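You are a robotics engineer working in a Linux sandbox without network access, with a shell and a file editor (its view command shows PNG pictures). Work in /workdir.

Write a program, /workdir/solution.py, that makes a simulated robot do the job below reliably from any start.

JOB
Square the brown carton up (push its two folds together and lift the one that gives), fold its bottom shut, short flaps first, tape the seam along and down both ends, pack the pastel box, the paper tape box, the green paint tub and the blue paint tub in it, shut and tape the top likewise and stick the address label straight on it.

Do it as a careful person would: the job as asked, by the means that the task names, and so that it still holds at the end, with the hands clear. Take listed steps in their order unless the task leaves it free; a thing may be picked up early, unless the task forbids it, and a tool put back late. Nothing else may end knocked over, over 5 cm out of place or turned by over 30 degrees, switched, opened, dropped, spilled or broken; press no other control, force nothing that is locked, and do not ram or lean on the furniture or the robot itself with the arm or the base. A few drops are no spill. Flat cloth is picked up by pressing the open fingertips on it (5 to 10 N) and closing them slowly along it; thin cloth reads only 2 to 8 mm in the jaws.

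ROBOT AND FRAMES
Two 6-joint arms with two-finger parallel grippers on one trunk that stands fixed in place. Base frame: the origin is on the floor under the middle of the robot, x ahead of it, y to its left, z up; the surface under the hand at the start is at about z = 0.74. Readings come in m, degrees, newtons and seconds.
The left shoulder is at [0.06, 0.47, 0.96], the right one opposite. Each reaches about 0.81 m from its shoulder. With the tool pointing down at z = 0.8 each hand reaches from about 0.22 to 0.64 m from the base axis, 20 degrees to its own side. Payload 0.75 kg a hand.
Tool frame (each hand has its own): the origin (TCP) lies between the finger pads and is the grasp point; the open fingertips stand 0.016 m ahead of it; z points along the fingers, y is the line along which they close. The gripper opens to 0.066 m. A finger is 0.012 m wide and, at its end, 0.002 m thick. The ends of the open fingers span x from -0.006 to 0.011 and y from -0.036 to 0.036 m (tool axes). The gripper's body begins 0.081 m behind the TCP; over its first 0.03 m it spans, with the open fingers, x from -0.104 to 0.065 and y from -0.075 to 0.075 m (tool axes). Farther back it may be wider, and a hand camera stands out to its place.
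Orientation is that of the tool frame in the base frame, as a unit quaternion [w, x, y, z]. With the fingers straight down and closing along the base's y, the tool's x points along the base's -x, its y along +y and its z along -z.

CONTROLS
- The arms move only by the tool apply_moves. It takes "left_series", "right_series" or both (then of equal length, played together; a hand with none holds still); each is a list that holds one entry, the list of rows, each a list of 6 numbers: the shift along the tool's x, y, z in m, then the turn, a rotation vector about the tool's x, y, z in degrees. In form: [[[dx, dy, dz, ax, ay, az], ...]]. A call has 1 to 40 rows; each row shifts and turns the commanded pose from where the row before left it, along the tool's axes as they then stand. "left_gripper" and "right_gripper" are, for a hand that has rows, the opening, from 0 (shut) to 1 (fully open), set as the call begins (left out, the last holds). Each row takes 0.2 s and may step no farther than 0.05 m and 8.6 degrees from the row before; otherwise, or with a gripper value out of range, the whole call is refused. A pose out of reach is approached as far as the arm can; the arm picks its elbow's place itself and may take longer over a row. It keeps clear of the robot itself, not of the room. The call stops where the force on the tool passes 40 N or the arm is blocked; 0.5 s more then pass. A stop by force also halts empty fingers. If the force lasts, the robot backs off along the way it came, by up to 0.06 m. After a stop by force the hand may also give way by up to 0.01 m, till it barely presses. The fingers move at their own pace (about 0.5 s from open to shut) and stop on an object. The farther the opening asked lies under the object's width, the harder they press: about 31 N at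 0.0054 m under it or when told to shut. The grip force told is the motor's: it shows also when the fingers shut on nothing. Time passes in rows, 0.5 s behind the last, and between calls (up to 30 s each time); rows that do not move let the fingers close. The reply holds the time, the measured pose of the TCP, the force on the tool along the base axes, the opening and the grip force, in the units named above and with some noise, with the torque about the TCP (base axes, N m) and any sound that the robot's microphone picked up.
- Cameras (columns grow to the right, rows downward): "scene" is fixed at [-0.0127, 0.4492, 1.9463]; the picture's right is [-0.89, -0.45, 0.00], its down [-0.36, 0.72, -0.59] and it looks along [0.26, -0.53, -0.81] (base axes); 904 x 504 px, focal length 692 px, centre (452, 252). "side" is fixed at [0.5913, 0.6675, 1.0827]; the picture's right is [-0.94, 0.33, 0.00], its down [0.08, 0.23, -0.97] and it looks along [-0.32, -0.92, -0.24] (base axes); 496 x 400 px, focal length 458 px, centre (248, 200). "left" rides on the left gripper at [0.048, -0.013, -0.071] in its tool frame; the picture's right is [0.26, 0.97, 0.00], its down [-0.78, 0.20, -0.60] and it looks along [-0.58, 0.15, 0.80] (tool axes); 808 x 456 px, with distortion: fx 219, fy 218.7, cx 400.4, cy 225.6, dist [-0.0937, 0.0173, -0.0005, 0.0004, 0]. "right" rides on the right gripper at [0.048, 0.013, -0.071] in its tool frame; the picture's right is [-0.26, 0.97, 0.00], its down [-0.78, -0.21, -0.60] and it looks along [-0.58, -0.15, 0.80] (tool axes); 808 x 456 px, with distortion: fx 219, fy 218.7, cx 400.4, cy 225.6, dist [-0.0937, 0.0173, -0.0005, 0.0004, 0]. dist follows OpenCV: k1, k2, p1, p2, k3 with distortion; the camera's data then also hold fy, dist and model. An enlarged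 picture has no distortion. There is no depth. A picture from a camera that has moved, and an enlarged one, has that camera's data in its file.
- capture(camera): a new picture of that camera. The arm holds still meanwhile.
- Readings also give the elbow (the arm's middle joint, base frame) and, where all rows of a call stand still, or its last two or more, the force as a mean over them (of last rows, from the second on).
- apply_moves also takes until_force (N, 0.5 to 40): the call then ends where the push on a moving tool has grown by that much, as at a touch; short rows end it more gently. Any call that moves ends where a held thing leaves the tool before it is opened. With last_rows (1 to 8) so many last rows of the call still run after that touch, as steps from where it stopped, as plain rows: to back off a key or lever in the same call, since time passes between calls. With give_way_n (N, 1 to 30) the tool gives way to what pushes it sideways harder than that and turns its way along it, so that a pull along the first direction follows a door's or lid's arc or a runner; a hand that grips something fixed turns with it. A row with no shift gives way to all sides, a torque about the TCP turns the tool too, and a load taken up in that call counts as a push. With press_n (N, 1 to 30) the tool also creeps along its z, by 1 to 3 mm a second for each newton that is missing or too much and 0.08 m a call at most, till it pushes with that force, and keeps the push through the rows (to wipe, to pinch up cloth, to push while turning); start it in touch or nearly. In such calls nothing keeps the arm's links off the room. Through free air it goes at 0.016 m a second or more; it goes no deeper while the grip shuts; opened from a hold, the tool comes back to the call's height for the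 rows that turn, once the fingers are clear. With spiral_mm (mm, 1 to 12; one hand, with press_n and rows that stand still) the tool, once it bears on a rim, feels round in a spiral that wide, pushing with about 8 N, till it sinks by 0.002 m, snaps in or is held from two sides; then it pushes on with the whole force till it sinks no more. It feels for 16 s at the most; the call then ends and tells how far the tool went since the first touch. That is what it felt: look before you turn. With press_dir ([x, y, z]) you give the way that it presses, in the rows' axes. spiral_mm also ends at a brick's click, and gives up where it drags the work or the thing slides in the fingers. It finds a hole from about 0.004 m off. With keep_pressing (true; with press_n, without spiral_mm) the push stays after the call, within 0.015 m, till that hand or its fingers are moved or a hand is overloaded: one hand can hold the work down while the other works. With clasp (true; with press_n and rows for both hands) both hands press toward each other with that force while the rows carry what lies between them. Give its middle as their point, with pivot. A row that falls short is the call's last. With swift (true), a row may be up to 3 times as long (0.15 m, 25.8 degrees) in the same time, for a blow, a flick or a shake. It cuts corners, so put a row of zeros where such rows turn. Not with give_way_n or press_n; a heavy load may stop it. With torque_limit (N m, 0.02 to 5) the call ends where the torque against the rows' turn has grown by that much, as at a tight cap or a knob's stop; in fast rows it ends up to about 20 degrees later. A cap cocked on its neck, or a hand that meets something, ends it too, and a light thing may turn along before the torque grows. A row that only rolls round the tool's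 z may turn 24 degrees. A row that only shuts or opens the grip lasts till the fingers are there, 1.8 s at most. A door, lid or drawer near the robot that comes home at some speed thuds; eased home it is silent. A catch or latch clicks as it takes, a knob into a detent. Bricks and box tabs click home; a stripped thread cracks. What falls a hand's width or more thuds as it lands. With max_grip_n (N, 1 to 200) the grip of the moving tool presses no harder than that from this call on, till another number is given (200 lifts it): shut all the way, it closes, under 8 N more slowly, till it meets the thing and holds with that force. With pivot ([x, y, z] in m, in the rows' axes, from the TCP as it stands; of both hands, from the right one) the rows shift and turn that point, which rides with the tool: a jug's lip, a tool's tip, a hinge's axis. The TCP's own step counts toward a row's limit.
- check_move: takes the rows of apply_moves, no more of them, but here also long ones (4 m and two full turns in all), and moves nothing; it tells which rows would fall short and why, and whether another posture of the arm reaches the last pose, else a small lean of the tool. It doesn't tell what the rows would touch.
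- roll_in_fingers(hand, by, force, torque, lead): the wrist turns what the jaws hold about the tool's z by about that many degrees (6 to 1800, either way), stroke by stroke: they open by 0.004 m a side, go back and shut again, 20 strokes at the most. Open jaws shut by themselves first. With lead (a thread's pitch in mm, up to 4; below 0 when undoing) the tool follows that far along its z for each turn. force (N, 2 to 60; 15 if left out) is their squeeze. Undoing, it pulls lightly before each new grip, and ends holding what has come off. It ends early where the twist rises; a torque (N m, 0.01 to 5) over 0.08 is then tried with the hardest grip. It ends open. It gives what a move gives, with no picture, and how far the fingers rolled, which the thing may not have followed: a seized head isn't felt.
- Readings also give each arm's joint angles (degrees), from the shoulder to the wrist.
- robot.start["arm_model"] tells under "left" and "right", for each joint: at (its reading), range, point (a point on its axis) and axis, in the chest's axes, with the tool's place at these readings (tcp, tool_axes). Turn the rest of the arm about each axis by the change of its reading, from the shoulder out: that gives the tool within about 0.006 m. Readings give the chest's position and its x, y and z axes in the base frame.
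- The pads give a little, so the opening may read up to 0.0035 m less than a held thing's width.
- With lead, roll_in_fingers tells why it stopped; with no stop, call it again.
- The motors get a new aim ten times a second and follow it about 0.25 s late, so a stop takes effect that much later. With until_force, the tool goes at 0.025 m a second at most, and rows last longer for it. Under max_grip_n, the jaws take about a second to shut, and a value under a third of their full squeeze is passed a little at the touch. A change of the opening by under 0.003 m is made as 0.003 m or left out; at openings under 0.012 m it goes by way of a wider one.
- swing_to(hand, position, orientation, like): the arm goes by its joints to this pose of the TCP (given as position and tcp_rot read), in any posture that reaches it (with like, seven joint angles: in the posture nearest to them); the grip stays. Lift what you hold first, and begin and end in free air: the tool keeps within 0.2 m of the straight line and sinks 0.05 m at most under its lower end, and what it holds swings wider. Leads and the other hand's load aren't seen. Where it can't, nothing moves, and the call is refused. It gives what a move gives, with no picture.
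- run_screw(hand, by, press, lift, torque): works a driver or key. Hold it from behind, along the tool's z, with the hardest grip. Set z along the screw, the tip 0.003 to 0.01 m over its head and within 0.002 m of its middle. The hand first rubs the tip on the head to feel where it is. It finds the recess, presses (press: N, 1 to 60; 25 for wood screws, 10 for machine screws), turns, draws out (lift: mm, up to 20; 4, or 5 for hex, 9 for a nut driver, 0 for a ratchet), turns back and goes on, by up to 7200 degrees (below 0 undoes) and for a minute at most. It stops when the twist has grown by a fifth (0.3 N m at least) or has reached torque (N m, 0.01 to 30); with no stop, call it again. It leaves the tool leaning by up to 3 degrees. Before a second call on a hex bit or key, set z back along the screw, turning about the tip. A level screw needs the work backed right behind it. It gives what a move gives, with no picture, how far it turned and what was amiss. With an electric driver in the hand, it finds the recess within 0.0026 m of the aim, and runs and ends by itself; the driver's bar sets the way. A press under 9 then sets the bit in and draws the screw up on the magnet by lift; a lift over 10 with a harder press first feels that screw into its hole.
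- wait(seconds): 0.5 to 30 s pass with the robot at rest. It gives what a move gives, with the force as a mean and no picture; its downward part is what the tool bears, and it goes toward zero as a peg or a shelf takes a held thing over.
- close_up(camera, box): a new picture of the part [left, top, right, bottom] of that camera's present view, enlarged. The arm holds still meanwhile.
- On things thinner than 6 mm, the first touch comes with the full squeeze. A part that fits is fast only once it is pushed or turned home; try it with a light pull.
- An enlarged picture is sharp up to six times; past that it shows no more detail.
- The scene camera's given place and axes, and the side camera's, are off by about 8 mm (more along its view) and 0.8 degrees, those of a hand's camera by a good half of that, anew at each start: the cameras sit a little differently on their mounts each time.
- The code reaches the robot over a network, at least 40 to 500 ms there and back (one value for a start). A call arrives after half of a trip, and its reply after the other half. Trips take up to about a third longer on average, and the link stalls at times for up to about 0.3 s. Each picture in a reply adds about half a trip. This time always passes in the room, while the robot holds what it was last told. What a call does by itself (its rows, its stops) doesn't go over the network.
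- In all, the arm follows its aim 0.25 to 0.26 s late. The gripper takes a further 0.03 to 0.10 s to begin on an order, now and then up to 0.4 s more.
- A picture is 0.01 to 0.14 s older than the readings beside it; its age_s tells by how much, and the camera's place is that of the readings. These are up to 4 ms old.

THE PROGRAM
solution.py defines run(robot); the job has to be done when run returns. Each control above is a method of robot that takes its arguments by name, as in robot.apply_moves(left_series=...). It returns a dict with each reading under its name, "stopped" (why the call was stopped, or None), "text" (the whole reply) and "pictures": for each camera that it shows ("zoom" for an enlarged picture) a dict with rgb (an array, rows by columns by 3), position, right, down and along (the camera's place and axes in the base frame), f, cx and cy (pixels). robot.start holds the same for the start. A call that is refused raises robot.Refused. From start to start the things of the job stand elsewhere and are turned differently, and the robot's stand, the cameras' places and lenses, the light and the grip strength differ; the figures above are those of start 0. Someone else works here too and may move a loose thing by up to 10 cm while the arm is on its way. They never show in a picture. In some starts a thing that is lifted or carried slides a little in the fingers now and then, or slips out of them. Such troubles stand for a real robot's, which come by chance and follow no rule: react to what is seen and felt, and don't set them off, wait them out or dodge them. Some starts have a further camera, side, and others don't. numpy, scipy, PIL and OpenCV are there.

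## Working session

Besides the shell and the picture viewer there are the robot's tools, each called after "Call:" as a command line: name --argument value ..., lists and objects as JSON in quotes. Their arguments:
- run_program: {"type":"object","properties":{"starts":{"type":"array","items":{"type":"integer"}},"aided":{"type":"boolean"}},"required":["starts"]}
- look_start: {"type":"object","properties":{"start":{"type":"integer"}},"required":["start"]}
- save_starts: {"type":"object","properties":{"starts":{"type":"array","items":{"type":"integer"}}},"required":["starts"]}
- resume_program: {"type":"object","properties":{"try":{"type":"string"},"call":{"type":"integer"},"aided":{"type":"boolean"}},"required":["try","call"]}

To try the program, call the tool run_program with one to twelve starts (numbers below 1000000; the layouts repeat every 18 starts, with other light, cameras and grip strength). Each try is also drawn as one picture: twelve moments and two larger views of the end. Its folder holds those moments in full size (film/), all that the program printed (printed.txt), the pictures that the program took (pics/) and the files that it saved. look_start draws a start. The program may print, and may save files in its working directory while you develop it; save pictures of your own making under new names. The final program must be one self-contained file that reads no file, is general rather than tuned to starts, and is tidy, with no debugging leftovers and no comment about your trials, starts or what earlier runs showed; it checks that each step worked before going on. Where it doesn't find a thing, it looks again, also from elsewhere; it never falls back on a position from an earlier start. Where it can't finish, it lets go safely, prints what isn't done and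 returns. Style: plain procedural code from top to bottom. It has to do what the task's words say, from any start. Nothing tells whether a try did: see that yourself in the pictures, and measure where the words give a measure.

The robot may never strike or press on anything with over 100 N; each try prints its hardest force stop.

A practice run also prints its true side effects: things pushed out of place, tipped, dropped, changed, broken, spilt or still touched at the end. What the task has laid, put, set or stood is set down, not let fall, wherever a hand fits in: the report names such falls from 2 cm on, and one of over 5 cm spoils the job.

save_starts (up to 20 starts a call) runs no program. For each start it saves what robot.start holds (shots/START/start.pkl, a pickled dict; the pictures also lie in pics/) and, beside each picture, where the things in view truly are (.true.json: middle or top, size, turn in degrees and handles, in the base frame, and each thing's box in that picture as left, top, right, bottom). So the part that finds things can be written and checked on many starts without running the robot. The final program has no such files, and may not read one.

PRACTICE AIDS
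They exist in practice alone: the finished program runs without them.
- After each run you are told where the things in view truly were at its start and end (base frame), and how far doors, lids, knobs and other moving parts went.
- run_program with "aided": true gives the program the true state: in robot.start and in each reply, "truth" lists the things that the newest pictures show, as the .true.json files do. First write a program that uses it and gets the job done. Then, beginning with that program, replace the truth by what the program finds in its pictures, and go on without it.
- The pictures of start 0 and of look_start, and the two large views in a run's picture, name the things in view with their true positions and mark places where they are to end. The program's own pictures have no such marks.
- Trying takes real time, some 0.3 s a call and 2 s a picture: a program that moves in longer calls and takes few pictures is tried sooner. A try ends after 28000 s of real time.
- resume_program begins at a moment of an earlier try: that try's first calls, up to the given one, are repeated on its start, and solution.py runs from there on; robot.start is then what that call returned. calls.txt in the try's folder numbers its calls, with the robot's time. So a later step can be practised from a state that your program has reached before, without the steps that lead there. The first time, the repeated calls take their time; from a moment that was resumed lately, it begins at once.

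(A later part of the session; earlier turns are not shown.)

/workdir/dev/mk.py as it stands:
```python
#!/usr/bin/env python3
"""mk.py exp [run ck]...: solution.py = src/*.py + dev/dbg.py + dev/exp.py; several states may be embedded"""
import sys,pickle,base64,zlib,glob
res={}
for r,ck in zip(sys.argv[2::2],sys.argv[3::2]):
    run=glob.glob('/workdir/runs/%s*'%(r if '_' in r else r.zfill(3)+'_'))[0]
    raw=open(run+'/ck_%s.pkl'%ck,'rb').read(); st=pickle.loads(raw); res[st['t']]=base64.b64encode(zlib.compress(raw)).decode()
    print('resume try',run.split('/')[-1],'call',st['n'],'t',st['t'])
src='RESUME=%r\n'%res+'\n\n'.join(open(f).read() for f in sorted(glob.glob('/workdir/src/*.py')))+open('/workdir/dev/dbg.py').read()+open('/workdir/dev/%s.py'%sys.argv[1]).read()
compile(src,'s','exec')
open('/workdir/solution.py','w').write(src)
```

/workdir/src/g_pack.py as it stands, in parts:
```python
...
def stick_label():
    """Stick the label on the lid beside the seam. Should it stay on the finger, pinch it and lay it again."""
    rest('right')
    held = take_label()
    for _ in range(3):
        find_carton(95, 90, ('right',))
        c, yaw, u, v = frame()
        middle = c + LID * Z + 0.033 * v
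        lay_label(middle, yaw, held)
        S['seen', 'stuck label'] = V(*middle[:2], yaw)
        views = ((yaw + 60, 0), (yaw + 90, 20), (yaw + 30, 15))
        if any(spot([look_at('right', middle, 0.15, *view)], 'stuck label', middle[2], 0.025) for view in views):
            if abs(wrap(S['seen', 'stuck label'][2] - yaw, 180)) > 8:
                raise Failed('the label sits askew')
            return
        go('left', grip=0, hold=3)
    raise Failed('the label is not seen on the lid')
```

```bash
cd /workdir; sed -n '/== 11/,$p' runs/097_start36/log.txt | grep -v "dab l" | cut -c1-150
```

```text
== 11 stick the label on
 644   label off 421,2,948 yaw -91.0 tilt 30 [0.926, 0.97] in tool 15,-4,46 on box 6,157,156 29 gap 0.40 lag 0,2,-1
 647   fit 0.66 339,-132 -29.8 93.8 90.8 80.0
 647 see_carton 95 90 -> [90.827, 79.964]
 658 dab r 388,-117,860 lag -2,0,1 F -1,0,3 g 0.0 q 41,26,95,21,51,-30
 659   label dab 367,-102,863 yaw -120.0 tilt 42 [0.844, 0.883] in tool 16,7,42 on box 10,40,71 -0 gap 0.40 lag 1,1,1
   tip on box 31,32,-2
 661   label eased 369,-103,863 yaw -120.0 tilt 24 [0.844, 0.883] in tool 17,8,44 on box 12,40,71 -0 gap 0.40 lag 1,1,1
 664 dab r 377,-111,860 lag -1,-1,1 F 0,1,6 g 0.0 q 42,26,96,21,50,-29
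 665   label dab 367,-102,864 yaw -120.0 tilt 43 [0.844, 0.883] in tool 16,8,41 on box 10,40,72 -0 gap 0.40 lag 1,1,2
   tip on box 19,32,-2
 670   label eased 361,-99,845 yaw -120.0 tilt 0 [0.844, 0.845] in tool -42,-52,193 on box 3,40,53 -0 gap 8.30 lag 1,0,0
 673 dab r 365,-105,860 lag -1,-2,1 F 0,0,7 g 0.0 q 44,25,97,21,49,-27
 674   label dab 361,-99,845 yaw -120.0 tilt 0 [0.844, 0.845] in tool -42,-52,193 on box 3,40,53 -0 gap 8.30 lag 1,0,0
   tip on box 5,31,-2
 676   label eased 361,-99,845 yaw -120.0 tilt 0 [0.844, 0.845] in tool -41,-52,193 on box 3,40,53 -0 gap 8.30 lag 1,0,0
 679 dab r 351,-97,860 lag -1,-2,1 F 1,2,7 g 0.0 q 46,24,98,21,48,-26
 680   label dab 361,-99,845 yaw -120.0 tilt 0 [0.844, 0.845] in tool -41,-52,193 on box 3,40,53 -0 gap 8.30 lag 1,0,1
   tip on box -10,31,-2
 682   label eased 361,-99,845 yaw -120.0 tilt 0 [0.844, 0.845] in tool -41,-52,193 on box 3,40,53 -0 gap 8.30 lag 1,0,1
 685 dab r 339,-91,860 lag -1,-2,1 F -4,-3,4 g 0.0 q 47,24,99,20,47,-24
 686   label dab 361,-99,845 yaw -120.0 tilt 0 [0.844, 0.845] in tool -41,-53,193 on box 3,40,53 -0 gap 8.30 lag 1,0,1
   tip on box -24,30,-2
 688   label eased 361,-99,845 yaw -120.0 tilt 0 [0.844, 0.845] in tool -41,-53,193 on box 3,40,53 -0 gap 8.30 lag 1,0,1
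 691 dab r 328,-85,860 lag -1,-3,1 F 0,0,7 g 0.0 q 49,23,100,20,46,-22
 692   label dab 361,-99,845 yaw -120.0 tilt 0 [0.844, 0.845] in tool -41,-53,193 on box 3,40,53 -0 gap 8.30 lag 1,0,1
   tip on box -36,30,-2
 694   label eased 361,-99,845 yaw -120.0 tilt 0 [0.844, 0.845] in tool -41,-53,193 on box 3,40,53 -0 gap 8.30 lag 1,0,1
 697   label laid 361,-99,845 yaw -120.0 tilt 0 [0.844, 0.845] in tool -41,-53,193 on box 3,40,53 -0 gap 8.30 lag 1,0,1
       B  344,-128,792 yaw 151 tilt 90 lw 87.2 | B l? r? f? b? | T l97 r98 f90 b90
MARK 12 699 t 1832
 705   label end 361,-99,845 yaw -120.0 tilt 0 [0.844, 0.845] in tool -209,-418,201 on box 3,40,53 -0 gap 65.90 lag 1,3,0
END call 705 t 1846
```

```bash
cd /workdir && sed -i 's/middle = c + LID \* Z + 0.033 \* v/middle = c + LID * Z + 0.032 * v/' src/g_pack.py && python3 dev/mk.py full; cat > dev/s.sh <<'E'
#!/bin/bash
python3 /workdir/dev/sum.py $1 | sed 's/Not done.*//' | grep -v "END call" | sed 's/\[[0-9]*@[0-9]*\] *//g; s/~[0-9]* *//g; s/>> apply_moves stopped in //; s/the force on the tool passed its limit.*/F40/; s/.*label end.*on box/ label/; s/ gap [0-9].*//; s/\. //g' | tr '\n' ' ' | sed 's/#####/\n/g' | cut -c1-900; echo
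E
chmod +x dev/s.sh
```

```text
(no output)
```

Call:
run_program --starts '[108,110,112,113,114,115,117,118,121,122,123,124]' --aided true

```text
start 108: the program ran to its end; ended at 1720 s after 704 calls; force stops 0; side effects: none; picture: runs/098_start108/film.png
truly, at the start (base frame, m): brown carton middle [0.368, -0.282, 0.742], turned -90.0 degrees; pastel box middle [0.387, -0.044, 0.75], turned 12.0 degrees; brown carton inside top [0.324, -0.281, 0.813], turned -90.0 degrees; paper tape box middle [0.386, 0.098, 0.755], turned -176.0 degrees; green paint tub middle [0.268, -0.007, 0.76], turned -143.0 degrees; blue paint tub middle [0.279, 0.07, 0.76], turned 83.0 degrees; address label middle [0.504, 0.0, 0.815], turned -90.0 degrees; green brush pen cap middle [0.267, 0.19, 0.768], turned -90.0 degrees; brown carton front top flap middle [0.455, -0.282, 0.742], turned to 0.0 degrees (shut 90.0, open 0.0); brown carton left top flap middle [0.451, -0.252, 0.748], turned to 0.0 degrees (shut 90.0, open 0.0); brown carton back top flap middle [0.454, -0.422, 0.751], turned to 0.0 degrees (shut 90.0, open 0.0); brown carton left wall middle [0.369, -0.251, 0.748], turned to 2.0 degrees (shut 90.0, open 0.0); brown carton back wall middle [0.368, -0.421, 0.751], turned to 178.0 degrees (shut 90.0, open 0.0); orange brush pen cap middle [0.267, 0.23, 0.768], turned -90.0 degrees; brown carton left bottom flap middle [0.286, -0.251, 0.748], turned to 0.0 degrees (shut 90.0, open 0.0); brown carton front bottom flap middle [0.282, -0.281, 0.742], turned to 0.0 degrees (shut 90.0, open 0.0)
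truly, at the end (base frame, m): brown carton middle [0.314, -0.189, 0.792], turned 152.0 degrees; pastel box middle [0.403, -0.138, 0.757], turned 62.0 degrees; brown carton inside top [0.348, -0.125, 0.748], turned 152.0 degrees; paper tape box middle [0.35, -0.106, 0.759], turned 62.0 degrees; green paint tub middle [0.358, -0.085, 0.794], turned 163.0 degrees; blue paint tub middle [0.338, -0.129, 0.794], turned 26.0 degrees; address label middle [0.361, -0.097, 0.845], turned -118.0 degrees; red brush pen cap middle [0.267, 0.35, 0.768], turned -90.0 degrees; purple brush pen cap middle [0.267, 0.39, 0.768], turned -90.0 degrees; blue brush pen cap middle [0.267, 0.31, 0.768], turned -90.0 degrees; brown carton front top flap middle [0.331, -0.157, 0.843], turned to 90.3 degrees (shut 90.0, open 0.0); pink brush pen cap middle [0.267, 0.27, 0.768], turned -90.0 degrees; pen deck middle [0.357, 0.31, 0.756], turned -90.0 degrees; cap board middle [0.267, 0.31, 0.751], turned -90.0 degrees; brown carton left top flap middle [0.403, -0.156, 0.837], turned to 94.2 degrees (shut 90.0, open 0.0); orange brush pen cap middle [0.267, 0.23, 0.768], turned -90.0 degrees
truly, parts that move: brown carton front top flap turns from 90 (shut) to 0 (open) degrees: 0 at the start, -80.1 to 90.5 on the way, 90.3 at the end; brown carton left top flap turns from 90 (shut) to 0 (open) degrees: 0 at the start, 0 to 163.6 on the way, 94.2 at the end; brown carton back top flap turns from 90 (shut) to 0 (open) degrees: 0 at the start, -80.6 to 90.5 on the way, 90.5 at the end; brown carton left wall turns from 90 (shut) to 0 (open) degrees: 2 at the start, 2 to 132.5 on the way, 87.2 at the end; brown carton back wall turns from 90 (shut) to 0 (open) degrees: 178 at the start, 47.5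 to 178 on the way, 92.8 at the end; brown carton left bottom flap turns from 90 (shut) to 0 (open) degrees: 0 at the start, 0 to 165.5 on the way, 89.7 at the end; brown carton front bottom flap turns from 90 (shut) to 0 (open) degrees: 0 at the start, -0.4 to 90.5 on the way, 90 at the end; brown carton back bottom flap turns from 90 (shut) to 0 (open) degrees: 0 at the start, 0 to 90.6 on the way, 90 at the end

start 110: the program ran to its end; ended at 1529 s after 614 calls; force stops 0; side effects: none; picture: runs/098_start110/film.png
truly, at the start (base frame, m): brown carton middle [0.469, -0.119, 0.742], turned -89.0 degrees; pastel box middle [0.483, 0.031, 0.75], turned -7.0 degrees; brown carton inside top [0.425, -0.12, 0.813], turned -89.0 degrees; paper tape box middle [0.33, 0.202, 0.755], turned -151.0 degrees; green paint tub middle [0.322, 0.088, 0.76], turned -79.0 degrees; blue paint tub middle [0.501, 0.202, 0.76], turned 74.0 degrees; address label middle [0.595, 0.095, 0.815], turned -61.0 degrees; green brush pen cap middle [0.317, 0.34, 0.768], turned -90.0 degrees; brown carton left bottom flap middle [0.387, -0.09, 0.748], turned to 0.0 degrees (shut 90.0, open 0.0); brown carton front bottom flap middle [0.383, -0.12, 0.742], turned to 0.0 degrees (shut 90.0, open 0.0); orange brush pen cap middle [0.317, 0.38, 0.768], turned -90.0 degrees; brown carton back bottom flap middle [0.385, -0.26, 0.751], turned to 0.0 degrees (shut 90.0, open 0.0); brown carton left wall middle [0.469, -0.089, 0.748], turned to 2.0 degrees (shut 90.0, open 0.0); pink brush pen cap middle [0.317, 0.42, 0.768], turned -90.0 degrees; brown carton right bottom flap middle [0.39, -0.29, 0.744], turned to -0.0 degrees (shut 90.0, open 0.0); pillar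 knob middle [0.522, 0.35, 0.765], turned -90.0 degrees
truly, at the end (base frame, m): brown carton middle [0.313, -0.198, 0.792], turned 152.0 degrees; pastel box middle [0.403, -0.148, 0.757], turned -115.0 degrees; brown carton inside top [0.347, -0.135, 0.748], turned 152.0 degrees; paper tape box middle [0.353, -0.116, 0.759], turned 62.0 degrees; green paint tub middle [0.362, -0.096, 0.794], turned -141.0 degrees; blue paint tub middle [0.339, -0.139, 0.794], turned -13.0 degrees; address label middle [0.363, -0.105, 0.845], turned -119.0 degrees; green brush pen cap middle [0.317, 0.34, 0.768], turned -90.0 degrees; orange brush pen cap middle [0.317, 0.38, 0.768], turned -90.0 degrees; pink brush pen cap middle [0.317, 0.42, 0.768], turned -90.0 degrees; brown carton front top flap middle [0.33, -0.166, 0.843], turned to 90.3 degrees (shut 90.0, open 0.0); blue brush pen cap middle [0.317, 0.46, 0.768], turned -90.0 degrees; brown carton left top flap middle [0.402, -0.166, 0.836], turned to 94.5 degrees (shut 90.0, open 0.0); red brush pen cap middle [0.317, 0.5, 0.768], turned -90.0 degrees; cap board middle [0.317, 0.46, 0.751], turned -90.0 degrees; pen deck middle [0.407, 0.46, 0.756], turned -90.0 degrees
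truly, parts that move: brown carton left bottom flap turns from 90 (shut) to 0 (open) degrees: 0 at the start, 0 to 162 on the way, 89.7 at the end; brown carton front bottom flap turns from 90 (shut) to 0 (open) degrees: 0 at the start, -0.4 to 90.6 on the way, 90 at the end; brown carton back bottom flap turns from 90 (shut) to 0 (open) degrees: 0 at the start, 0 to 90.6 on the way, 90 at the end; brown carton left wall turns from 90 (shut) to 0 (open) degrees: 2 at the start, 2 to 133.8 on the way, 87.5 at the end; brown carton right bottom flap turns from 90 (shut) to 0 (open) degrees: -0 at the start, -0 to 166.4 on the way, 94.2 at the end; brown carton back wall turns from 90 (shut) to 0 (open) degrees: 178 at the start, 46.2 to 178 on the way, 92.5 at the end; brown carton right wall turns from 90 (shut) to 0 (open) degrees: 2 at the start, 2 to 133.8 on the way, 87.5 at the end; brown carton back top flap turns from 90 (shut) to 0 (open) degrees: 0 at the start, -80.8 to 90.7 on the way, 90.6 at the end

start 112: the program ran to its end; ended at 1654 s after 640 calls; force stops 0; side effects: none; picture: runs/098_start112/film.png
truly, at the start (base frame, m): brown carton middle [0.387, -0.195, 0.742], turned -90.0 degrees; pastel box middle [0.363, 0.002, 0.75], turned 70.0 degrees; brown carton inside top [0.342, -0.195, 0.813], turned -90.0 degrees; paper tape box middle [0.394, 0.113, 0.755], turned -175.0 degrees; green paint tub middle [0.282, -0.015, 0.76], turned -80.0 degrees; blue paint tub middle [0.274, 0.162, 0.76], turned 40.0 degrees; address label middle [0.52, 0.045, 0.815], turned -90.0 degrees; brown carton left wall middle [0.387, -0.165, 0.748], turned to 2.0 degrees (shut 90.0, open 0.0); brown carton left bottom flap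 middle [0.305, -0.165, 0.748], turned to 0.0 degrees (shut 90.0, open 0.0); brown carton front bottom flap middle [0.301, -0.195, 0.742], turned to 0.0 degrees (shut 90.0, open 0.0); brown carton back wall middle [0.387, -0.335, 0.751], turned to 178.0 degrees (shut 90.0, open 0.0); brown carton back bottom flap middle [0.301, -0.335, 0.751], turned to 0.0 degrees (shut 90.0, open 0.0); green brush pen cap middle [0.267, 0.24, 0.768], turned -90.0 degrees; brown carton left top flap middle [0.469, -0.165, 0.748], turned to 0.0 degrees (shut 90.0, open 0.0); brown carton front top flap middle [0.473, -0.195, 0.742], turned to 0.0 degrees (shut 90.0, open 0.0); brown carton right bottom flap middle [0.304, -0.365, 0.744], turned to -0.0 degrees (shut 90.0, open 0.0)
truly, at the end (base frame, m): brown carton middle [0.309, -0.196, 0.792], turned 152.0 degrees; pastel box middle [0.403, -0.144, 0.757], turned 60.0 degrees; brown carton inside top [0.343, -0.133, 0.748], turned 152.0 degrees; paper tape box middle [0.348, -0.115, 0.759], turned 62.0 degrees; green paint tub middle [0.356, -0.095, 0.794], turned -132.0 degrees; blue paint tub middle [0.335, -0.137, 0.794], turned -22.0 degrees; address label middle [0.362, -0.104, 0.845], turned -117.0 degrees; blue brush pen cap middle [0.267, 0.36, 0.768], turned -90.0 degrees; pink brush pen cap middle [0.267, 0.32, 0.768], turned -90.0 degrees; brown carton front top flap middle [0.326, -0.165, 0.843], turned to 90.7 degrees (shut 90.0, open 0.0); orange brush pen cap middle [0.267, 0.28, 0.768], turned -90.0 degrees; pen deck middle [0.357, 0.36, 0.756], turned -90.0 degrees; cap board middle [0.267, 0.36, 0.751], turned -90.0 degrees; green brush pen cap middle [0.267, 0.24, 0.768], turned -90.0 degrees; deck rest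 middle [0.357, 0.36, 0.746], turned -90.0 degrees; brown carton left top flap middle [0.4, -0.164, 0.833], turned to 100.7 degrees (shut 90.0, open 0.0)
truly, parts that move: brown carton left wall turns from 90 (shut) to 0 (open) degrees: 2 at the start, 2 to 132.9 on the way, 88.8 at the end; brown carton left bottom flap turns from 90 (shut) to 0 (open) degrees: 0 at the start, 0 to 167.9 on the way, 89.7 at the end; brown carton front bottom flap turns from 90 (shut) to 0 (open) degrees: 0 at the start, -0.7 to 90.9 on the way, 90 at the end; brown carton back wall turns from 90 (shut) to 0 (open) degrees: 178 at the start, 47.1 to 178 on the way, 91.2 at the end; brown carton back bottom flap turns from 90 (shut) to 0 (open) degrees: 0 at the start, 0 to 90.9 on the way, 90 at the end; brown carton left top flap turns from 90 (shut) to 0 (open) degrees: 0 at the start, 0 to 166 on the way, 100.7 at the end; brown carton front top flap turns from 90 (shut) to 0 (open) degrees: 0 at the start, -80.2 to 90.9 on the way, 90.7 at the end; brown carton right bottom flap turns from 90 (shut) to 0 (open) degrees: -0 at the start, -0 to 165.6 on the way, 95.5 at the end

start 113: the program ran to its end; ended at 1511 s after 613 calls; force stops 0; side effects: none; picture: runs/098_start113/film.png
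truly, at the start (base frame, m): brown carton middle [0.46, -0.106, 0.742], turned -103.0 degrees; pastel box middle [0.271, 0.054, 0.75], turned -2.0 degrees; brown carton inside top [0.416, -0.096, 0.813], turned -103.0 degrees; paper tape box middle [0.287, 0.154, 0.755], turned 148.0 degrees; green paint tub middle [0.39, 0.163, 0.76], turned -173.0 degrees; blue paint tub middle [0.401, 0.232, 0.76], turned -157.0 degrees; address label middle [0.564, 0.133, 0.815], turned -94.0 degrees; brown carton back bottom flap middle [0.343, -0.222, 0.751], turned to 0.0 degrees (shut 90.0, open 0.0); brown carton front bottom flap middle [0.376, -0.086, 0.742], turned to 0.0 degrees (shut 90.0, open 0.0); brown carton left bottom flap middle [0.386, -0.058, 0.748], turned to 0.0 degrees (shut 90.0, open 0.0); brown carton right bottom flap middle [0.34, -0.253, 0.744], turned to -0.0 degrees (shut 90.0, open 0.0); brown carton back wall middle [0.427, -0.242, 0.751], turned to 178.0 degrees (shut 90.0, open 0.0); brown carton left wall middle [0.466, -0.077, 0.748], turned to 2.0 degrees (shut 90.0, open 0.0); brown carton back top flap middle [0.511, -0.262, 0.751], turned to 0.0 degrees (shut 90.0, open 0.0); brown carton left top flap middle [0.547, -0.096, 0.748], turned to 0.0 degrees (shut 90.0, open 0.0); brown carton front top flap middle [0.544, -0.126, 0.742], turned to 0.0 degrees (shut 90.0, open 0.0)
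truly, at the end (base frame, m): brown carton middle [0.304, -0.187, 0.792], turned 151.0 degrees; pastel box middle [0.397, -0.136, 0.757], turned -116.0 degrees; brown carton inside top [0.339, -0.124, 0.748], turned 151.0 degrees; paper tape box middle [0.344, -0.105, 0.759], turned 61.0 degrees; green paint tub middle [0.355, -0.085, 0.794], turned 126.0 degrees; blue paint tub middle [0.332, -0.127, 0.794], turned 119.0 degrees; address label middle [0.352, -0.097, 0.845], turned -118.0 degrees; green brush pen cap middle [0.267, 0.34, 0.768], turned -90.0 degrees; brown carton front top flap middle [0.321, -0.155, 0.843], turned to 90.4 degrees (shut 90.0, open 0.0); brown carton left top flap middle [0.394, -0.155, 0.835], turned to 97.0 degrees (shut 90.0, open 0.0); red brush pen cap middle [0.267, 0.5, 0.768], turned -90.0 degrees; pen deck middle [0.357, 0.46, 0.756], turned -90.0 degrees; cap board middle [0.267, 0.46, 0.751], turned -90.0 degrees; deck rest middle [0.357, 0.46, 0.746], turned -90.0 degrees; blue tape gun middle [0.404, -0.497, 0.769], turned 22.0 degrees; purple brush pen cap middle [0.267, 0.54, 0.768], turned -90.0 degrees
truly, parts that move: brown carton back bottom flap turns from 90 (shut) to 0 (open) degrees: 0 at the start, 0 to 90.5 on the way, 90 at the end; brown carton front bottom flap turns from 90 (shut) to 0 (open) degrees: 0 at the start, -0.1 to 90.5 on the way, 90 at the end; brown carton left bottom flap turns from 90 (shut) to 0 (open) degrees: 0 at the start, 0 to 162 on the way, 89.7 at the end; brown carton right bottom flap turns from 90 (shut) to 0 (open) degrees: -0 at the start, -0 to 162.2 on the way, 93 at the end; brown carton back wall turns from 90 (shut) to 0 (open) degrees: 178 at the start, 46 to 178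 on the way, 92.8 at the end; brown carton left wall turns from 90 (shut) to 0 (open) degrees: 2 at the start, 2 to 134 on the way, 87.2 at the end; brown carton back top flap turns from 90 (shut) to 0 (open) degrees: 0 at the start, -80.2 to 90.6 on the way, 90.6 at the end; brown carton left top flap turns from 90 (shut) to 0 (open) degrees: 0 at the start, 0 to 163.2 on the way, 97 at the end

start 114: the program ran to its end; ended at 1761 s after 651 calls; force stops 0; side effects: none; picture: runs/098_start114/film.png
truly, at the start (base frame, m): brown carton middle [0.427, -0.101, 0.742], turned -69.0 degrees; pastel box middle [0.306, 0.134, 0.75], turned -95.0 degrees; brown carton inside top [0.385, -0.117, 0.813], turned -69.0 degrees; paper tape box middle [0.416, 0.078, 0.755], turned -100.0 degrees; green paint tub middle [0.282, 0.004, 0.76], turned 41.0 degrees; blue paint tub middle [0.391, 0.195, 0.76], turned -31.0 degrees; address label middle [0.555, 0.085, 0.815], turned -92.0 degrees; brown carton left bottom flap middle [0.339, -0.102, 0.748], turned to 0.0 degrees (shut 90.0, open 0.0); brown carton front bottom flap middle [0.346, -0.131, 0.742], turned to 0.0 degrees (shut 90.0, open 0.0); brown carton left wall middle [0.417, -0.073, 0.748], turned to 2.0 degrees (shut 90.0, open 0.0); brown carton back bottom flap middle [0.395, -0.262, 0.751], turned to 0.0 degrees (shut 90.0, open 0.0); brown carton back wall middle [0.476, -0.232, 0.751], turned to 178.0 degrees (shut 90.0, open 0.0); brown carton left top flap middle [0.494, -0.044, 0.748], turned to 0.0 degrees (shut 90.0, open 0.0); brown carton front top flap middle [0.508, -0.071, 0.742], turned to 0.0 degrees (shut 90.0, open 0.0); brown carton right wall middle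 [0.487, -0.26, 0.744], turned to 2.0 degrees (shut 90.0, open 0.0); brown carton back top flap middle [0.557, -0.202, 0.751], turned to 0.0 degrees (shut 90.0, open 0.0)
truly, at the end (base frame, m): brown carton middle [0.304, -0.196, 0.793], turned 153.0 degrees; pastel box middle [0.394, -0.143, 0.757], turned -116.0 degrees; brown carton inside top [0.336, -0.132, 0.748], turned 153.0 degrees; paper tape box middle [0.34, -0.115, 0.759], turned -117.0 degrees; green paint tub middle [0.349, -0.092, 0.794], turned -15.0 degrees; blue paint tub middle [0.328, -0.137, 0.794], turned -116.0 degrees; address label middle [0.351, -0.102, 0.845], turned -115.0 degrees; pink brush pen cap middle [0.267, 0.37, 0.768], turned -90.0 degrees; orange brush pen cap middle [0.267, 0.33, 0.768], turned -90.0 degrees; brown carton front top flap middle [0.32, -0.165, 0.843], turned to 90.3 degrees (shut 90.0, open 0.0); blue brush pen cap middle [0.267, 0.41, 0.768], turned -90.0 degrees; green brush pen cap middle [0.267, 0.29, 0.768], turned -90.0 degrees; red brush pen cap middle [0.267, 0.45, 0.768], turned -90.0 degrees; pen deck middle [0.357, 0.41, 0.756], turned -90.0 degrees; brown carton left top flap middle [0.392, -0.162, 0.835], turned to 97.4 degrees (shut 90.0, open 0.0); purple brush pen cap middle [0.267, 0.49, 0.768], turned -90.0 degrees
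truly, parts that move: brown carton left bottom flap turns from 90 (shut) to 0 (open) degrees: 0 at the start, 0 to 162.3 on the way, 89.7 at the end; brown carton front bottom flap turns from 90 (shut) to 0 (open) degrees: 0 at the start, -0.3 to 90.5 on the way, 89.9 at the end; brown carton left wall turns from 90 (shut) to 0 (open) degrees: 2 at the start, 2 to 132.7 on the way, 87.2 at the end; brown carton back bottom flap turns from 90 (shut) to 0 (open) degrees: 0 at the start, 0 to 90.5 on the way, 89.9 at the end; brown carton back wall turns from 90 (shut) to 0 (open) degrees: 178 at the start, 47.3 to 178 on the way, 92.8 at the end; brown carton left top flap turns from 90 (shut) to 0 (open) degrees: 0 at the start, 0 to 164.3 on the way, 97.4 at the end; brown carton front top flap turns from 90 (shut) to 0 (open) degrees: 0 at the start, -80.3 to 90.5 on the way, 90.3 at the end; brown carton right wall turns from 90 (shut) to 0 (open) degrees: 2 at the start, 2 to 132.7 on the way, 87.2 at the end

start 115: the program ran to its end; ended at 1756 s after 668 calls; force stops 0; side effects: none; picture: runs/098_start115/film.png
truly, at the start (base frame, m): brown carton middle [0.351, -0.136, 0.742], turned -67.0 degrees; pastel box middle [0.305, 0.077, 0.75], turned -4.0 degrees; brown carton inside top [0.311, -0.154, 0.813], turned -67.0 degrees; paper tape box middle [0.4, 0.196, 0.755], turned -26.0 degrees; green paint tub middle [0.51, -0.047, 0.76], turned -75.0 degrees; blue paint tub middle [0.429, 0.042, 0.76], turned 22.0 degrees; address label middle [0.535, 0.093, 0.815], turned -66.0 degrees; brown carton back wall middle [0.407, -0.264, 0.751], turned to 178.0 degrees (shut 90.0, open 0.0); brown carton left wall middle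 [0.339, -0.108, 0.748], turned to 2.0 degrees (shut 90.0, open 0.0); brown carton back bottom flap middle [0.328, -0.299, 0.751], turned to 0.0 degrees (shut 90.0, open 0.0); brown carton front bottom flap middle [0.272, -0.171, 0.742], turned to 0.0 degrees (shut 90.0, open 0.0); brown carton left bottom flap middle [0.264, -0.141, 0.748], turned to 0.0 degrees (shut 90.0, open 0.0); brown carton back top flap middle [0.486, -0.23, 0.751], turned to 0.0 degrees (shut 90.0, open 0.0); brown carton front top flap middle [0.431, -0.102, 0.742], turned to 0.0 degrees (shut 90.0, open 0.0); brown carton left top flap middle [0.415, -0.076, 0.748], turned to 0.0 degrees (shut 90.0, open 0.0); green brush pen cap middle [0.267, 0.29, 0.768], turned -90.0 degrees
truly, at the end (base frame, m): brown carton middle [0.307, -0.194, 0.792], turned 152.0 degrees; pastel box middle [0.396, -0.145, 0.757], turned -119.0 degrees; brown carton inside top [0.342, -0.131, 0.748], turned 152.0 degrees; paper tape box middle [0.344, -0.113, 0.759], turned -119.0 degrees; green paint tub middle [0.356, -0.092, 0.794], turned -57.0 degrees; blue paint tub middle [0.33, -0.137, 0.794], turned -33.0 degrees; address label middle [0.359, -0.1, 0.845], turned -119.0 degrees; pink brush pen cap middle [0.267, 0.37, 0.768], turned -90.0 degrees; orange brush pen cap middle [0.267, 0.33, 0.768], turned -90.0 degrees; blue brush pen cap middle [0.267, 0.41, 0.768], turned -90.0 degrees; green brush pen cap middle [0.267, 0.29, 0.768], turned -90.0 degrees; brown carton front top flap middle [0.324, -0.163, 0.843], turned to 90.2 degrees (shut 90.0, open 0.0); red brush pen cap middle [0.267, 0.45, 0.768], turned -90.0 degrees; pen deck middle [0.357, 0.41, 0.756], turned -90.0 degrees; brown carton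 left top flap middle [0.396, -0.162, 0.838], turned to 92.2 degrees (shut 90.0, open 0.0); cap board middle [0.267, 0.41, 0.751], turned -90.0 degrees
truly, parts that move: brown carton back wall turns from 90 (shut) to 0 (open) degrees: 178 at the start, 47.4 to 178 on the way, 92.7 at the end; brown carton left wall turns from 90 (shut) to 0 (open) degrees: 2 at the start, 2 to 132.6 on the way, 87.3 at the end; brown carton back bottom flap turns from 90 (shut) to 0 (open) degrees: 0 at the start, 0 to 90.6 on the way, 90 at the end; brown carton front bottom flap turns from 90 (shut) to 0 (open) degrees: 0 at the start, -0.4 to 90.6 on the way, 90 at the end; brown carton left bottom flap turns from 90 (shut) to 0 (open) degrees: 0 at the start, 0 to 165.4 on the way, 89.7 at the end; brown carton back top flap turns from 90 (shut) to 0 (open) degrees: 0 at the start, -79.7 to 90.6 on the way, 90.6 at the end; brown carton front top flap turns from 90 (shut) to 0 (open) degrees: 0 at the start, -80.9 to 90.4 on the way, 90.2 at the end; brown carton left top flap turns from 90 (shut) to 0 (open) degrees: 0 at the start, 0 to 160.5 on the way, 92.2 at the end

start 117: the program ran to its end; ended at 2007 s after 819 calls; force stops 0; side effects: none; picture: runs/098_start117/film.png
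truly, at the start (base frame, m): brown carton middle [0.429, -0.145, 0.742], turned -95.0 degrees; pastel box middle [0.439, 0.044, 0.75], turned 179.0 degrees; brown carton inside top [0.384, -0.141, 0.813], turned -95.0 degrees; paper tape box middle [0.482, 0.16, 0.755], turned 15.0 degrees; green paint tub middle [0.605, -0.06, 0.76], turned -156.0 degrees; blue paint tub middle [0.359, 0.128, 0.76], turned -107.0 degrees; address label middle [0.592, 0.11, 0.815], turned -91.0 degrees; brown carton left bottom flap middle [0.35, -0.107, 0.748], turned to 0.0 degrees (shut 90.0, open 0.0); brown carton front bottom flap middle [0.343, -0.137, 0.742], turned to 0.0 degrees (shut 90.0, open 0.0); brown carton left wall middle [0.432, -0.115, 0.748], turned to 2.0 degrees (shut 90.0, open 0.0); brown carton back bottom flap middle [0.33, -0.276, 0.751], turned to 0.0 degrees (shut 90.0, open 0.0); brown carton back wall middle [0.416, -0.284, 0.751], turned to 178.0 degrees (shut 90.0, open 0.0); brown carton right bottom flap middle [0.331, -0.306, 0.744], turned to -0.0 degrees (shut 90.0, open 0.0); brown carton left top flap middle [0.514, -0.122, 0.748], turned to 0.0 degrees (shut 90.0, open 0.0); brown carton front top flap middle [0.515, -0.153, 0.742], turned to 0.0 degrees (shut 90.0, open 0.0); green brush pen cap middle [0.317, 0.34, 0.768], turned -90.0 degrees
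truly, at the end (base frame, m): brown carton middle [0.304, -0.197, 0.792], turned 150.0 degrees; pastel box middle [0.395, -0.148, 0.757], turned 62.0 degrees; brown carton inside top [0.339, -0.135, 0.748], turned 150.0 degrees; paper tape box middle [0.343, -0.117, 0.759], turned -120.0 degrees; green paint tub middle [0.355, -0.099, 0.794], turned -132.0 degrees; blue paint tub middle [0.333, -0.137, 0.794], turned 179.0 degrees; address label middle [0.355, -0.109, 0.845], turned -120.0 degrees; green brush pen cap middle [0.317, 0.34, 0.768], turned -90.0 degrees; orange brush pen cap middle [0.317, 0.38, 0.768], turned -90.0 degrees; brown carton front top flap middle [0.321, -0.166, 0.843], turned to 90.4 degrees (shut 90.0, open 0.0); brown carton left top flap middle [0.393, -0.168, 0.833], turned to 99.3 degrees (shut 90.0, open 0.0); cap board middle [0.317, 0.46, 0.751], turned -90.0 degrees; pen deck middle [0.407, 0.46, 0.756], turned -90.0 degrees; brown carton back top flap middle [0.351, -0.1, 0.843], turned to 90.6 degrees (shut 90.0, open 0.0); brown carton left wall middle [0.425, -0.184, 0.792], turned to 87.2 degrees (shut 90.0, open 0.0); brown carton right top flap middle [0.279, -0.099, 0.833], turned to 99.3 degrees (shut 90.0, open 0.0)
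truly, parts that move: brown carton left bottom flap turns from 90 (shut) to 0 (open) degrees: 0 at the start, 0 to 165.4 on the way, 89.7 at the end; brown carton front bottom flap turns from 90 (shut) to 0 (open) degrees: 0 at the start, -0.1 to 90.5 on the way, 90 at the end; brown carton left wall turns from 90 (shut) to 0 (open) degrees: 2 at the start, 2 to 133.8 on the way, 87.2 at the end; brown carton back bottom flap turns from 90 (shut) to 0 (open) degrees: 0 at the start, 0 to 90.6 on the way, 90 at the end; brown carton back wall turns from 90 (shut) to 0 (open) degrees: 178 at the start, 46.2 to 178 on the way, 92.8 at the end; brown carton right bottom flap turns from 90 (shut) to 0 (open) degrees: -0 at the start, -0 to 164.2 on the way, 96.1 at the end; brown carton left top flap turns from 90 (shut) to 0 (open) degrees: 0 at the start, 0 to 164.5 on the way, 99.3 at the end; brown carton front top flap turns from 90 (shut) to 0 (open) degrees: 0 at the start, -79.7 to 90.6 on the way, 90.4 at the end

start 118: the program ran to its end; ended at 350 s after 203 calls; force stops 0; side effects: kit paint green is still touched; kit paint blue is still touched; kit tapes is still touched; picture: runs/098_start118/film.png
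truly, at the start (base frame, m): brown carton middle [0.438, -0.145, 0.742], turned -101.0 degrees; pastel box middle [0.456, 0.055, 0.75], turned 62.0 degrees; brown carton inside top [0.394, -0.136, 0.813], turned -101.0 degrees; paper tape box middle [0.381, 0.2, 0.755], turned -26.0 degrees; green paint tub middle [0.259, 0.043, 0.76], turned 146.0 degrees; blue paint tub middle [0.269, 0.198, 0.76], turned -92.0 degrees; address label middle [0.574, 0.093, 0.815], turned -66.0 degrees; brown carton left bottom flap middle [0.363, -0.099, 0.748], turned to 0.0 degrees (shut 90.0, open 0.0); brown carton front bottom flap middle [0.353, -0.128, 0.742], turned to 0.0 degrees (shut 90.0, open 0.0); brown carton back bottom flap middle [0.326, -0.266, 0.751], turned to 0.0 degrees (shut 90.0, open 0.0); brown carton left wall middle [0.444, -0.115, 0.748], turned to 2.0 degrees (shut 90.0, open 0.0); brown carton right bottom flap middle [0.324, -0.296, 0.744], turned to -0.0 degrees (shut 90.0, open 0.0); brown carton back wall middle [0.411, -0.282, 0.751], turned to 178.0 degrees (shut 90.0, open 0.0); green brush pen cap middle [0.267, 0.29, 0.768], turned -90.0 degrees; brown carton left top flap middle [0.525, -0.131, 0.748], turned to 0.0 degrees (shut 90.0, open 0.0); brown carton front top flap middle [0.523, -0.161, 0.742], turned to 0.0 degrees (shut 90.0, open 0.0)
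truly, at the end (base frame, m): brown carton middle [0.438, -0.145, 0.742], turned -101.0 degrees; pastel box middle [0.456, 0.055, 0.75], turned 62.0 degrees; brown carton inside top [0.394, -0.136, 0.813], turned -101.0 degrees; paper tape box middle [0.102, 0.038, 0.848], turned -90.0 degrees; green paint tub middle [0.022, -0.072, 0.853], turned 121.0 degrees; blue paint tub middle [0.102, -0.073, 0.853], turned -129.0 degrees; address label middle [0.574, 0.093, 0.815], turned -66.0 degrees; pink brush pen cap middle [0.267, 0.37, 0.768], turned -90.0 degrees; orange brush pen cap middle [0.267, 0.33, 0.768], turned -90.0 degrees; blue brush pen cap middle [0.267, 0.41, 0.768], turned -90.0 degrees; green brush pen cap middle [0.267, 0.29, 0.768], turned -90.0 degrees; pen deck middle [0.357, 0.41, 0.756], turned -90.0 degrees; cap board middle [0.267, 0.41, 0.751], turned -90.0 degrees; brown carton right bottom flap middle [0.324, -0.296, 0.744], turned to -0.0 degrees (shut 90.0, open 0.0); brown carton back bottom flap middle [0.326, -0.266, 0.751], turned to 0.0 degrees (shut 90.0, open 0.0); deck rest middle [0.357, 0.41, 0.746], turned -90.0 degrees
truly, parts that move: brown carton left bottom flap turns from 90 (shut) to 0 (open) degrees: 0 at the start, 0 to 0 on the way, 0 at the end; brown carton front bottom flap turns from 90 (shut) to 0 (open) degrees: 0 at the start, 0 to 0 on the way, 0 at the end; brown carton back bottom flap turns from 90 (shut) to 0 (open) degrees: 0 at the start, 0 to 0 on the way, 0 at the end; brown carton left wall turns from 90 (shut) to 0 (open) degrees: 2 at the start, 2 to 2 on the way, 2 at the end; brown carton right bottom flap turns from 90 (shut) to 0 (open) degrees: -0 at the start, -0 to -0 on the way, -0 at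 the end; brown carton back wall turns from 90 (shut) to 0 (open) degrees: 178 at the start, 178 to 178 on the way, 178 at the end; brown carton left top flap turns from 90 (shut) to 0 (open) degrees: 0 at the start, 0 to 0 on the way, 0 at the end; brown carton front top flap turns from 90 (shut) to 0 (open) degrees: 0 at the start, 0 to 0 on the way, 0 at the end
Stopped, as the pastel box could not be taken. Not done: set the goods aside; square the carton up; stand it bottom up; fold the bottom shut; tape the bottom; turn the carton over; open its top wide; pack the goods; fold the top shut; tape the top; stick the label on.

start 121: the program ran to its end; ended at 1302 s after 517 calls; force stops 3, the hardest at 40 N; side effects: none; picture: runs/098_start121/film.png
truly, at the start (base frame, m): brown carton middle [0.323, -0.182, 0.742], turned -77.0 degrees; pastel box middle [0.363, 0.009, 0.75], turned 17.0 degrees; brown carton inside top [0.28, -0.192, 0.813], turned -77.0 degrees; paper tape box middle [0.458, 0.198, 0.755], turned 148.0 degrees; green paint tub middle [0.315, 0.113, 0.76], turned 87.0 degrees; blue paint tub middle [0.24, 0.151, 0.76], turned 20.0 degrees; address label middle [0.488, 0.072, 0.815], turned -109.0 degrees; brown carton left wall middle [0.316, -0.153, 0.748], turned to 2.0 degrees (shut 90.0, open 0.0); brown carton left bottom flap middle [0.236, -0.172, 0.748], turned to 0.0 degrees (shut 90.0, open 0.0); brown carton left top flap middle [0.396, -0.134, 0.748], turned to 0.0 degrees (shut 90.0, open 0.0); label feeder middle [0.524, 0.06, 0.777], turned -109.0 degrees; brown carton front bottom flap middle [0.239, -0.202, 0.742], turned to 0.0 degrees (shut 90.0, open 0.0); brown carton front top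 flap middle [0.407, -0.162, 0.742], turned to 0.0 degrees (shut 90.0, open 0.0); green brush pen cap middle [0.217, 0.29, 0.768], turned -90.0 degrees; pillar knob middle [0.422, 0.3, 0.765], turned -90.0 degrees; brown carton back wall middle [0.355, -0.318, 0.751], turned to 178.0 degrees (shut 90.0, open 0.0)
truly, at the end (base frame, m): brown carton middle [0.312, -0.195, 0.792], turned 152.0 degrees; pastel box middle [0.404, -0.145, 0.757], turned 62.0 degrees; brown carton inside top [0.346, -0.132, 0.748], turned 152.0 degrees; paper tape box middle [0.349, -0.114, 0.759], turned 61.0 degrees; green paint tub middle [0.358, -0.094, 0.794], turned 15.0 degrees; blue paint tub middle [0.335, -0.136, 0.794], turned -54.0 degrees; address label middle [0.488, 0.072, 0.815], turned -109.0 degrees; brown carton front top flap middle [0.325, -0.171, 0.865], turned to 51.5 degrees (shut 90.0, open 0.0); pink brush pen cap middle [0.217, 0.37, 0.768], turned -90.0 degrees; orange brush pen cap middle [0.217, 0.33, 0.768], turned -90.0 degrees; blue brush pen cap middle [0.217, 0.41, 0.768], turned -90.0 degrees; green brush pen cap middle [0.217, 0.29, 0.768], turned -90.0 degrees; pen deck middle [0.307, 0.41, 0.756], turned -90.0 degrees; red brush pen cap middle [0.217, 0.45, 0.768], turned -90.0 degrees; deck rest middle [0.307, 0.41, 0.746], turned -90.0 degrees; brown carton left top flap middle [0.401, -0.163, 0.833], turned to 100.1 degrees (shut 90.0, open 0.0)
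truly, parts that move: brown carton left wall turns from 90 (shut) to 0 (open) degrees: 2 at the start, 2 to 132.4 on the way, 87.2 at the end; brown carton left bottom flap turns from 90 (shut) to 0 (open) degrees: 0 at the start, 0 to 168 on the way, 89.9 at the end; brown carton left top flap turns from 90 (shut) to 0 (open) degrees: 0 at the start, 0 to 164.4 on the way, 100.1 at the end; brown carton front bottom flap turns from 90 (shut) to 0 (open) degrees: 0 at the start, -0.5 to 90.5 on the way, 90.1 at the end; brown carton front top flap turns from 90 (shut) to 0 (open) degrees: 0 at the start, -81.3 to 87.8 on the way, 51.5 at the end; brown carton back wall turns from 90 (shut) to 0 (open) degrees: 178 at the start, 47.6 to 178 on the way, 92.8 at the end; brown carton back bottom flap turns from 90 (shut) to 0 (open) degrees: 0 at the start, 0 to 90.5 on the way, 90.1 at the end; brown carton back top flap turns from 90 (shut) to 0 (open) degrees: 0 at the start, -80.5 to 90.6 on the way, 53.3 at the end
Stopped, as the right arm is held up on its way to [ 0.322 -0.637  0.816]. Not done: tape the top; stick the label on.

start 122: the program ran to its end; ended at 1939 s after 704 calls; force stops 0; side effects: none; picture: runs/098_start122/film.png
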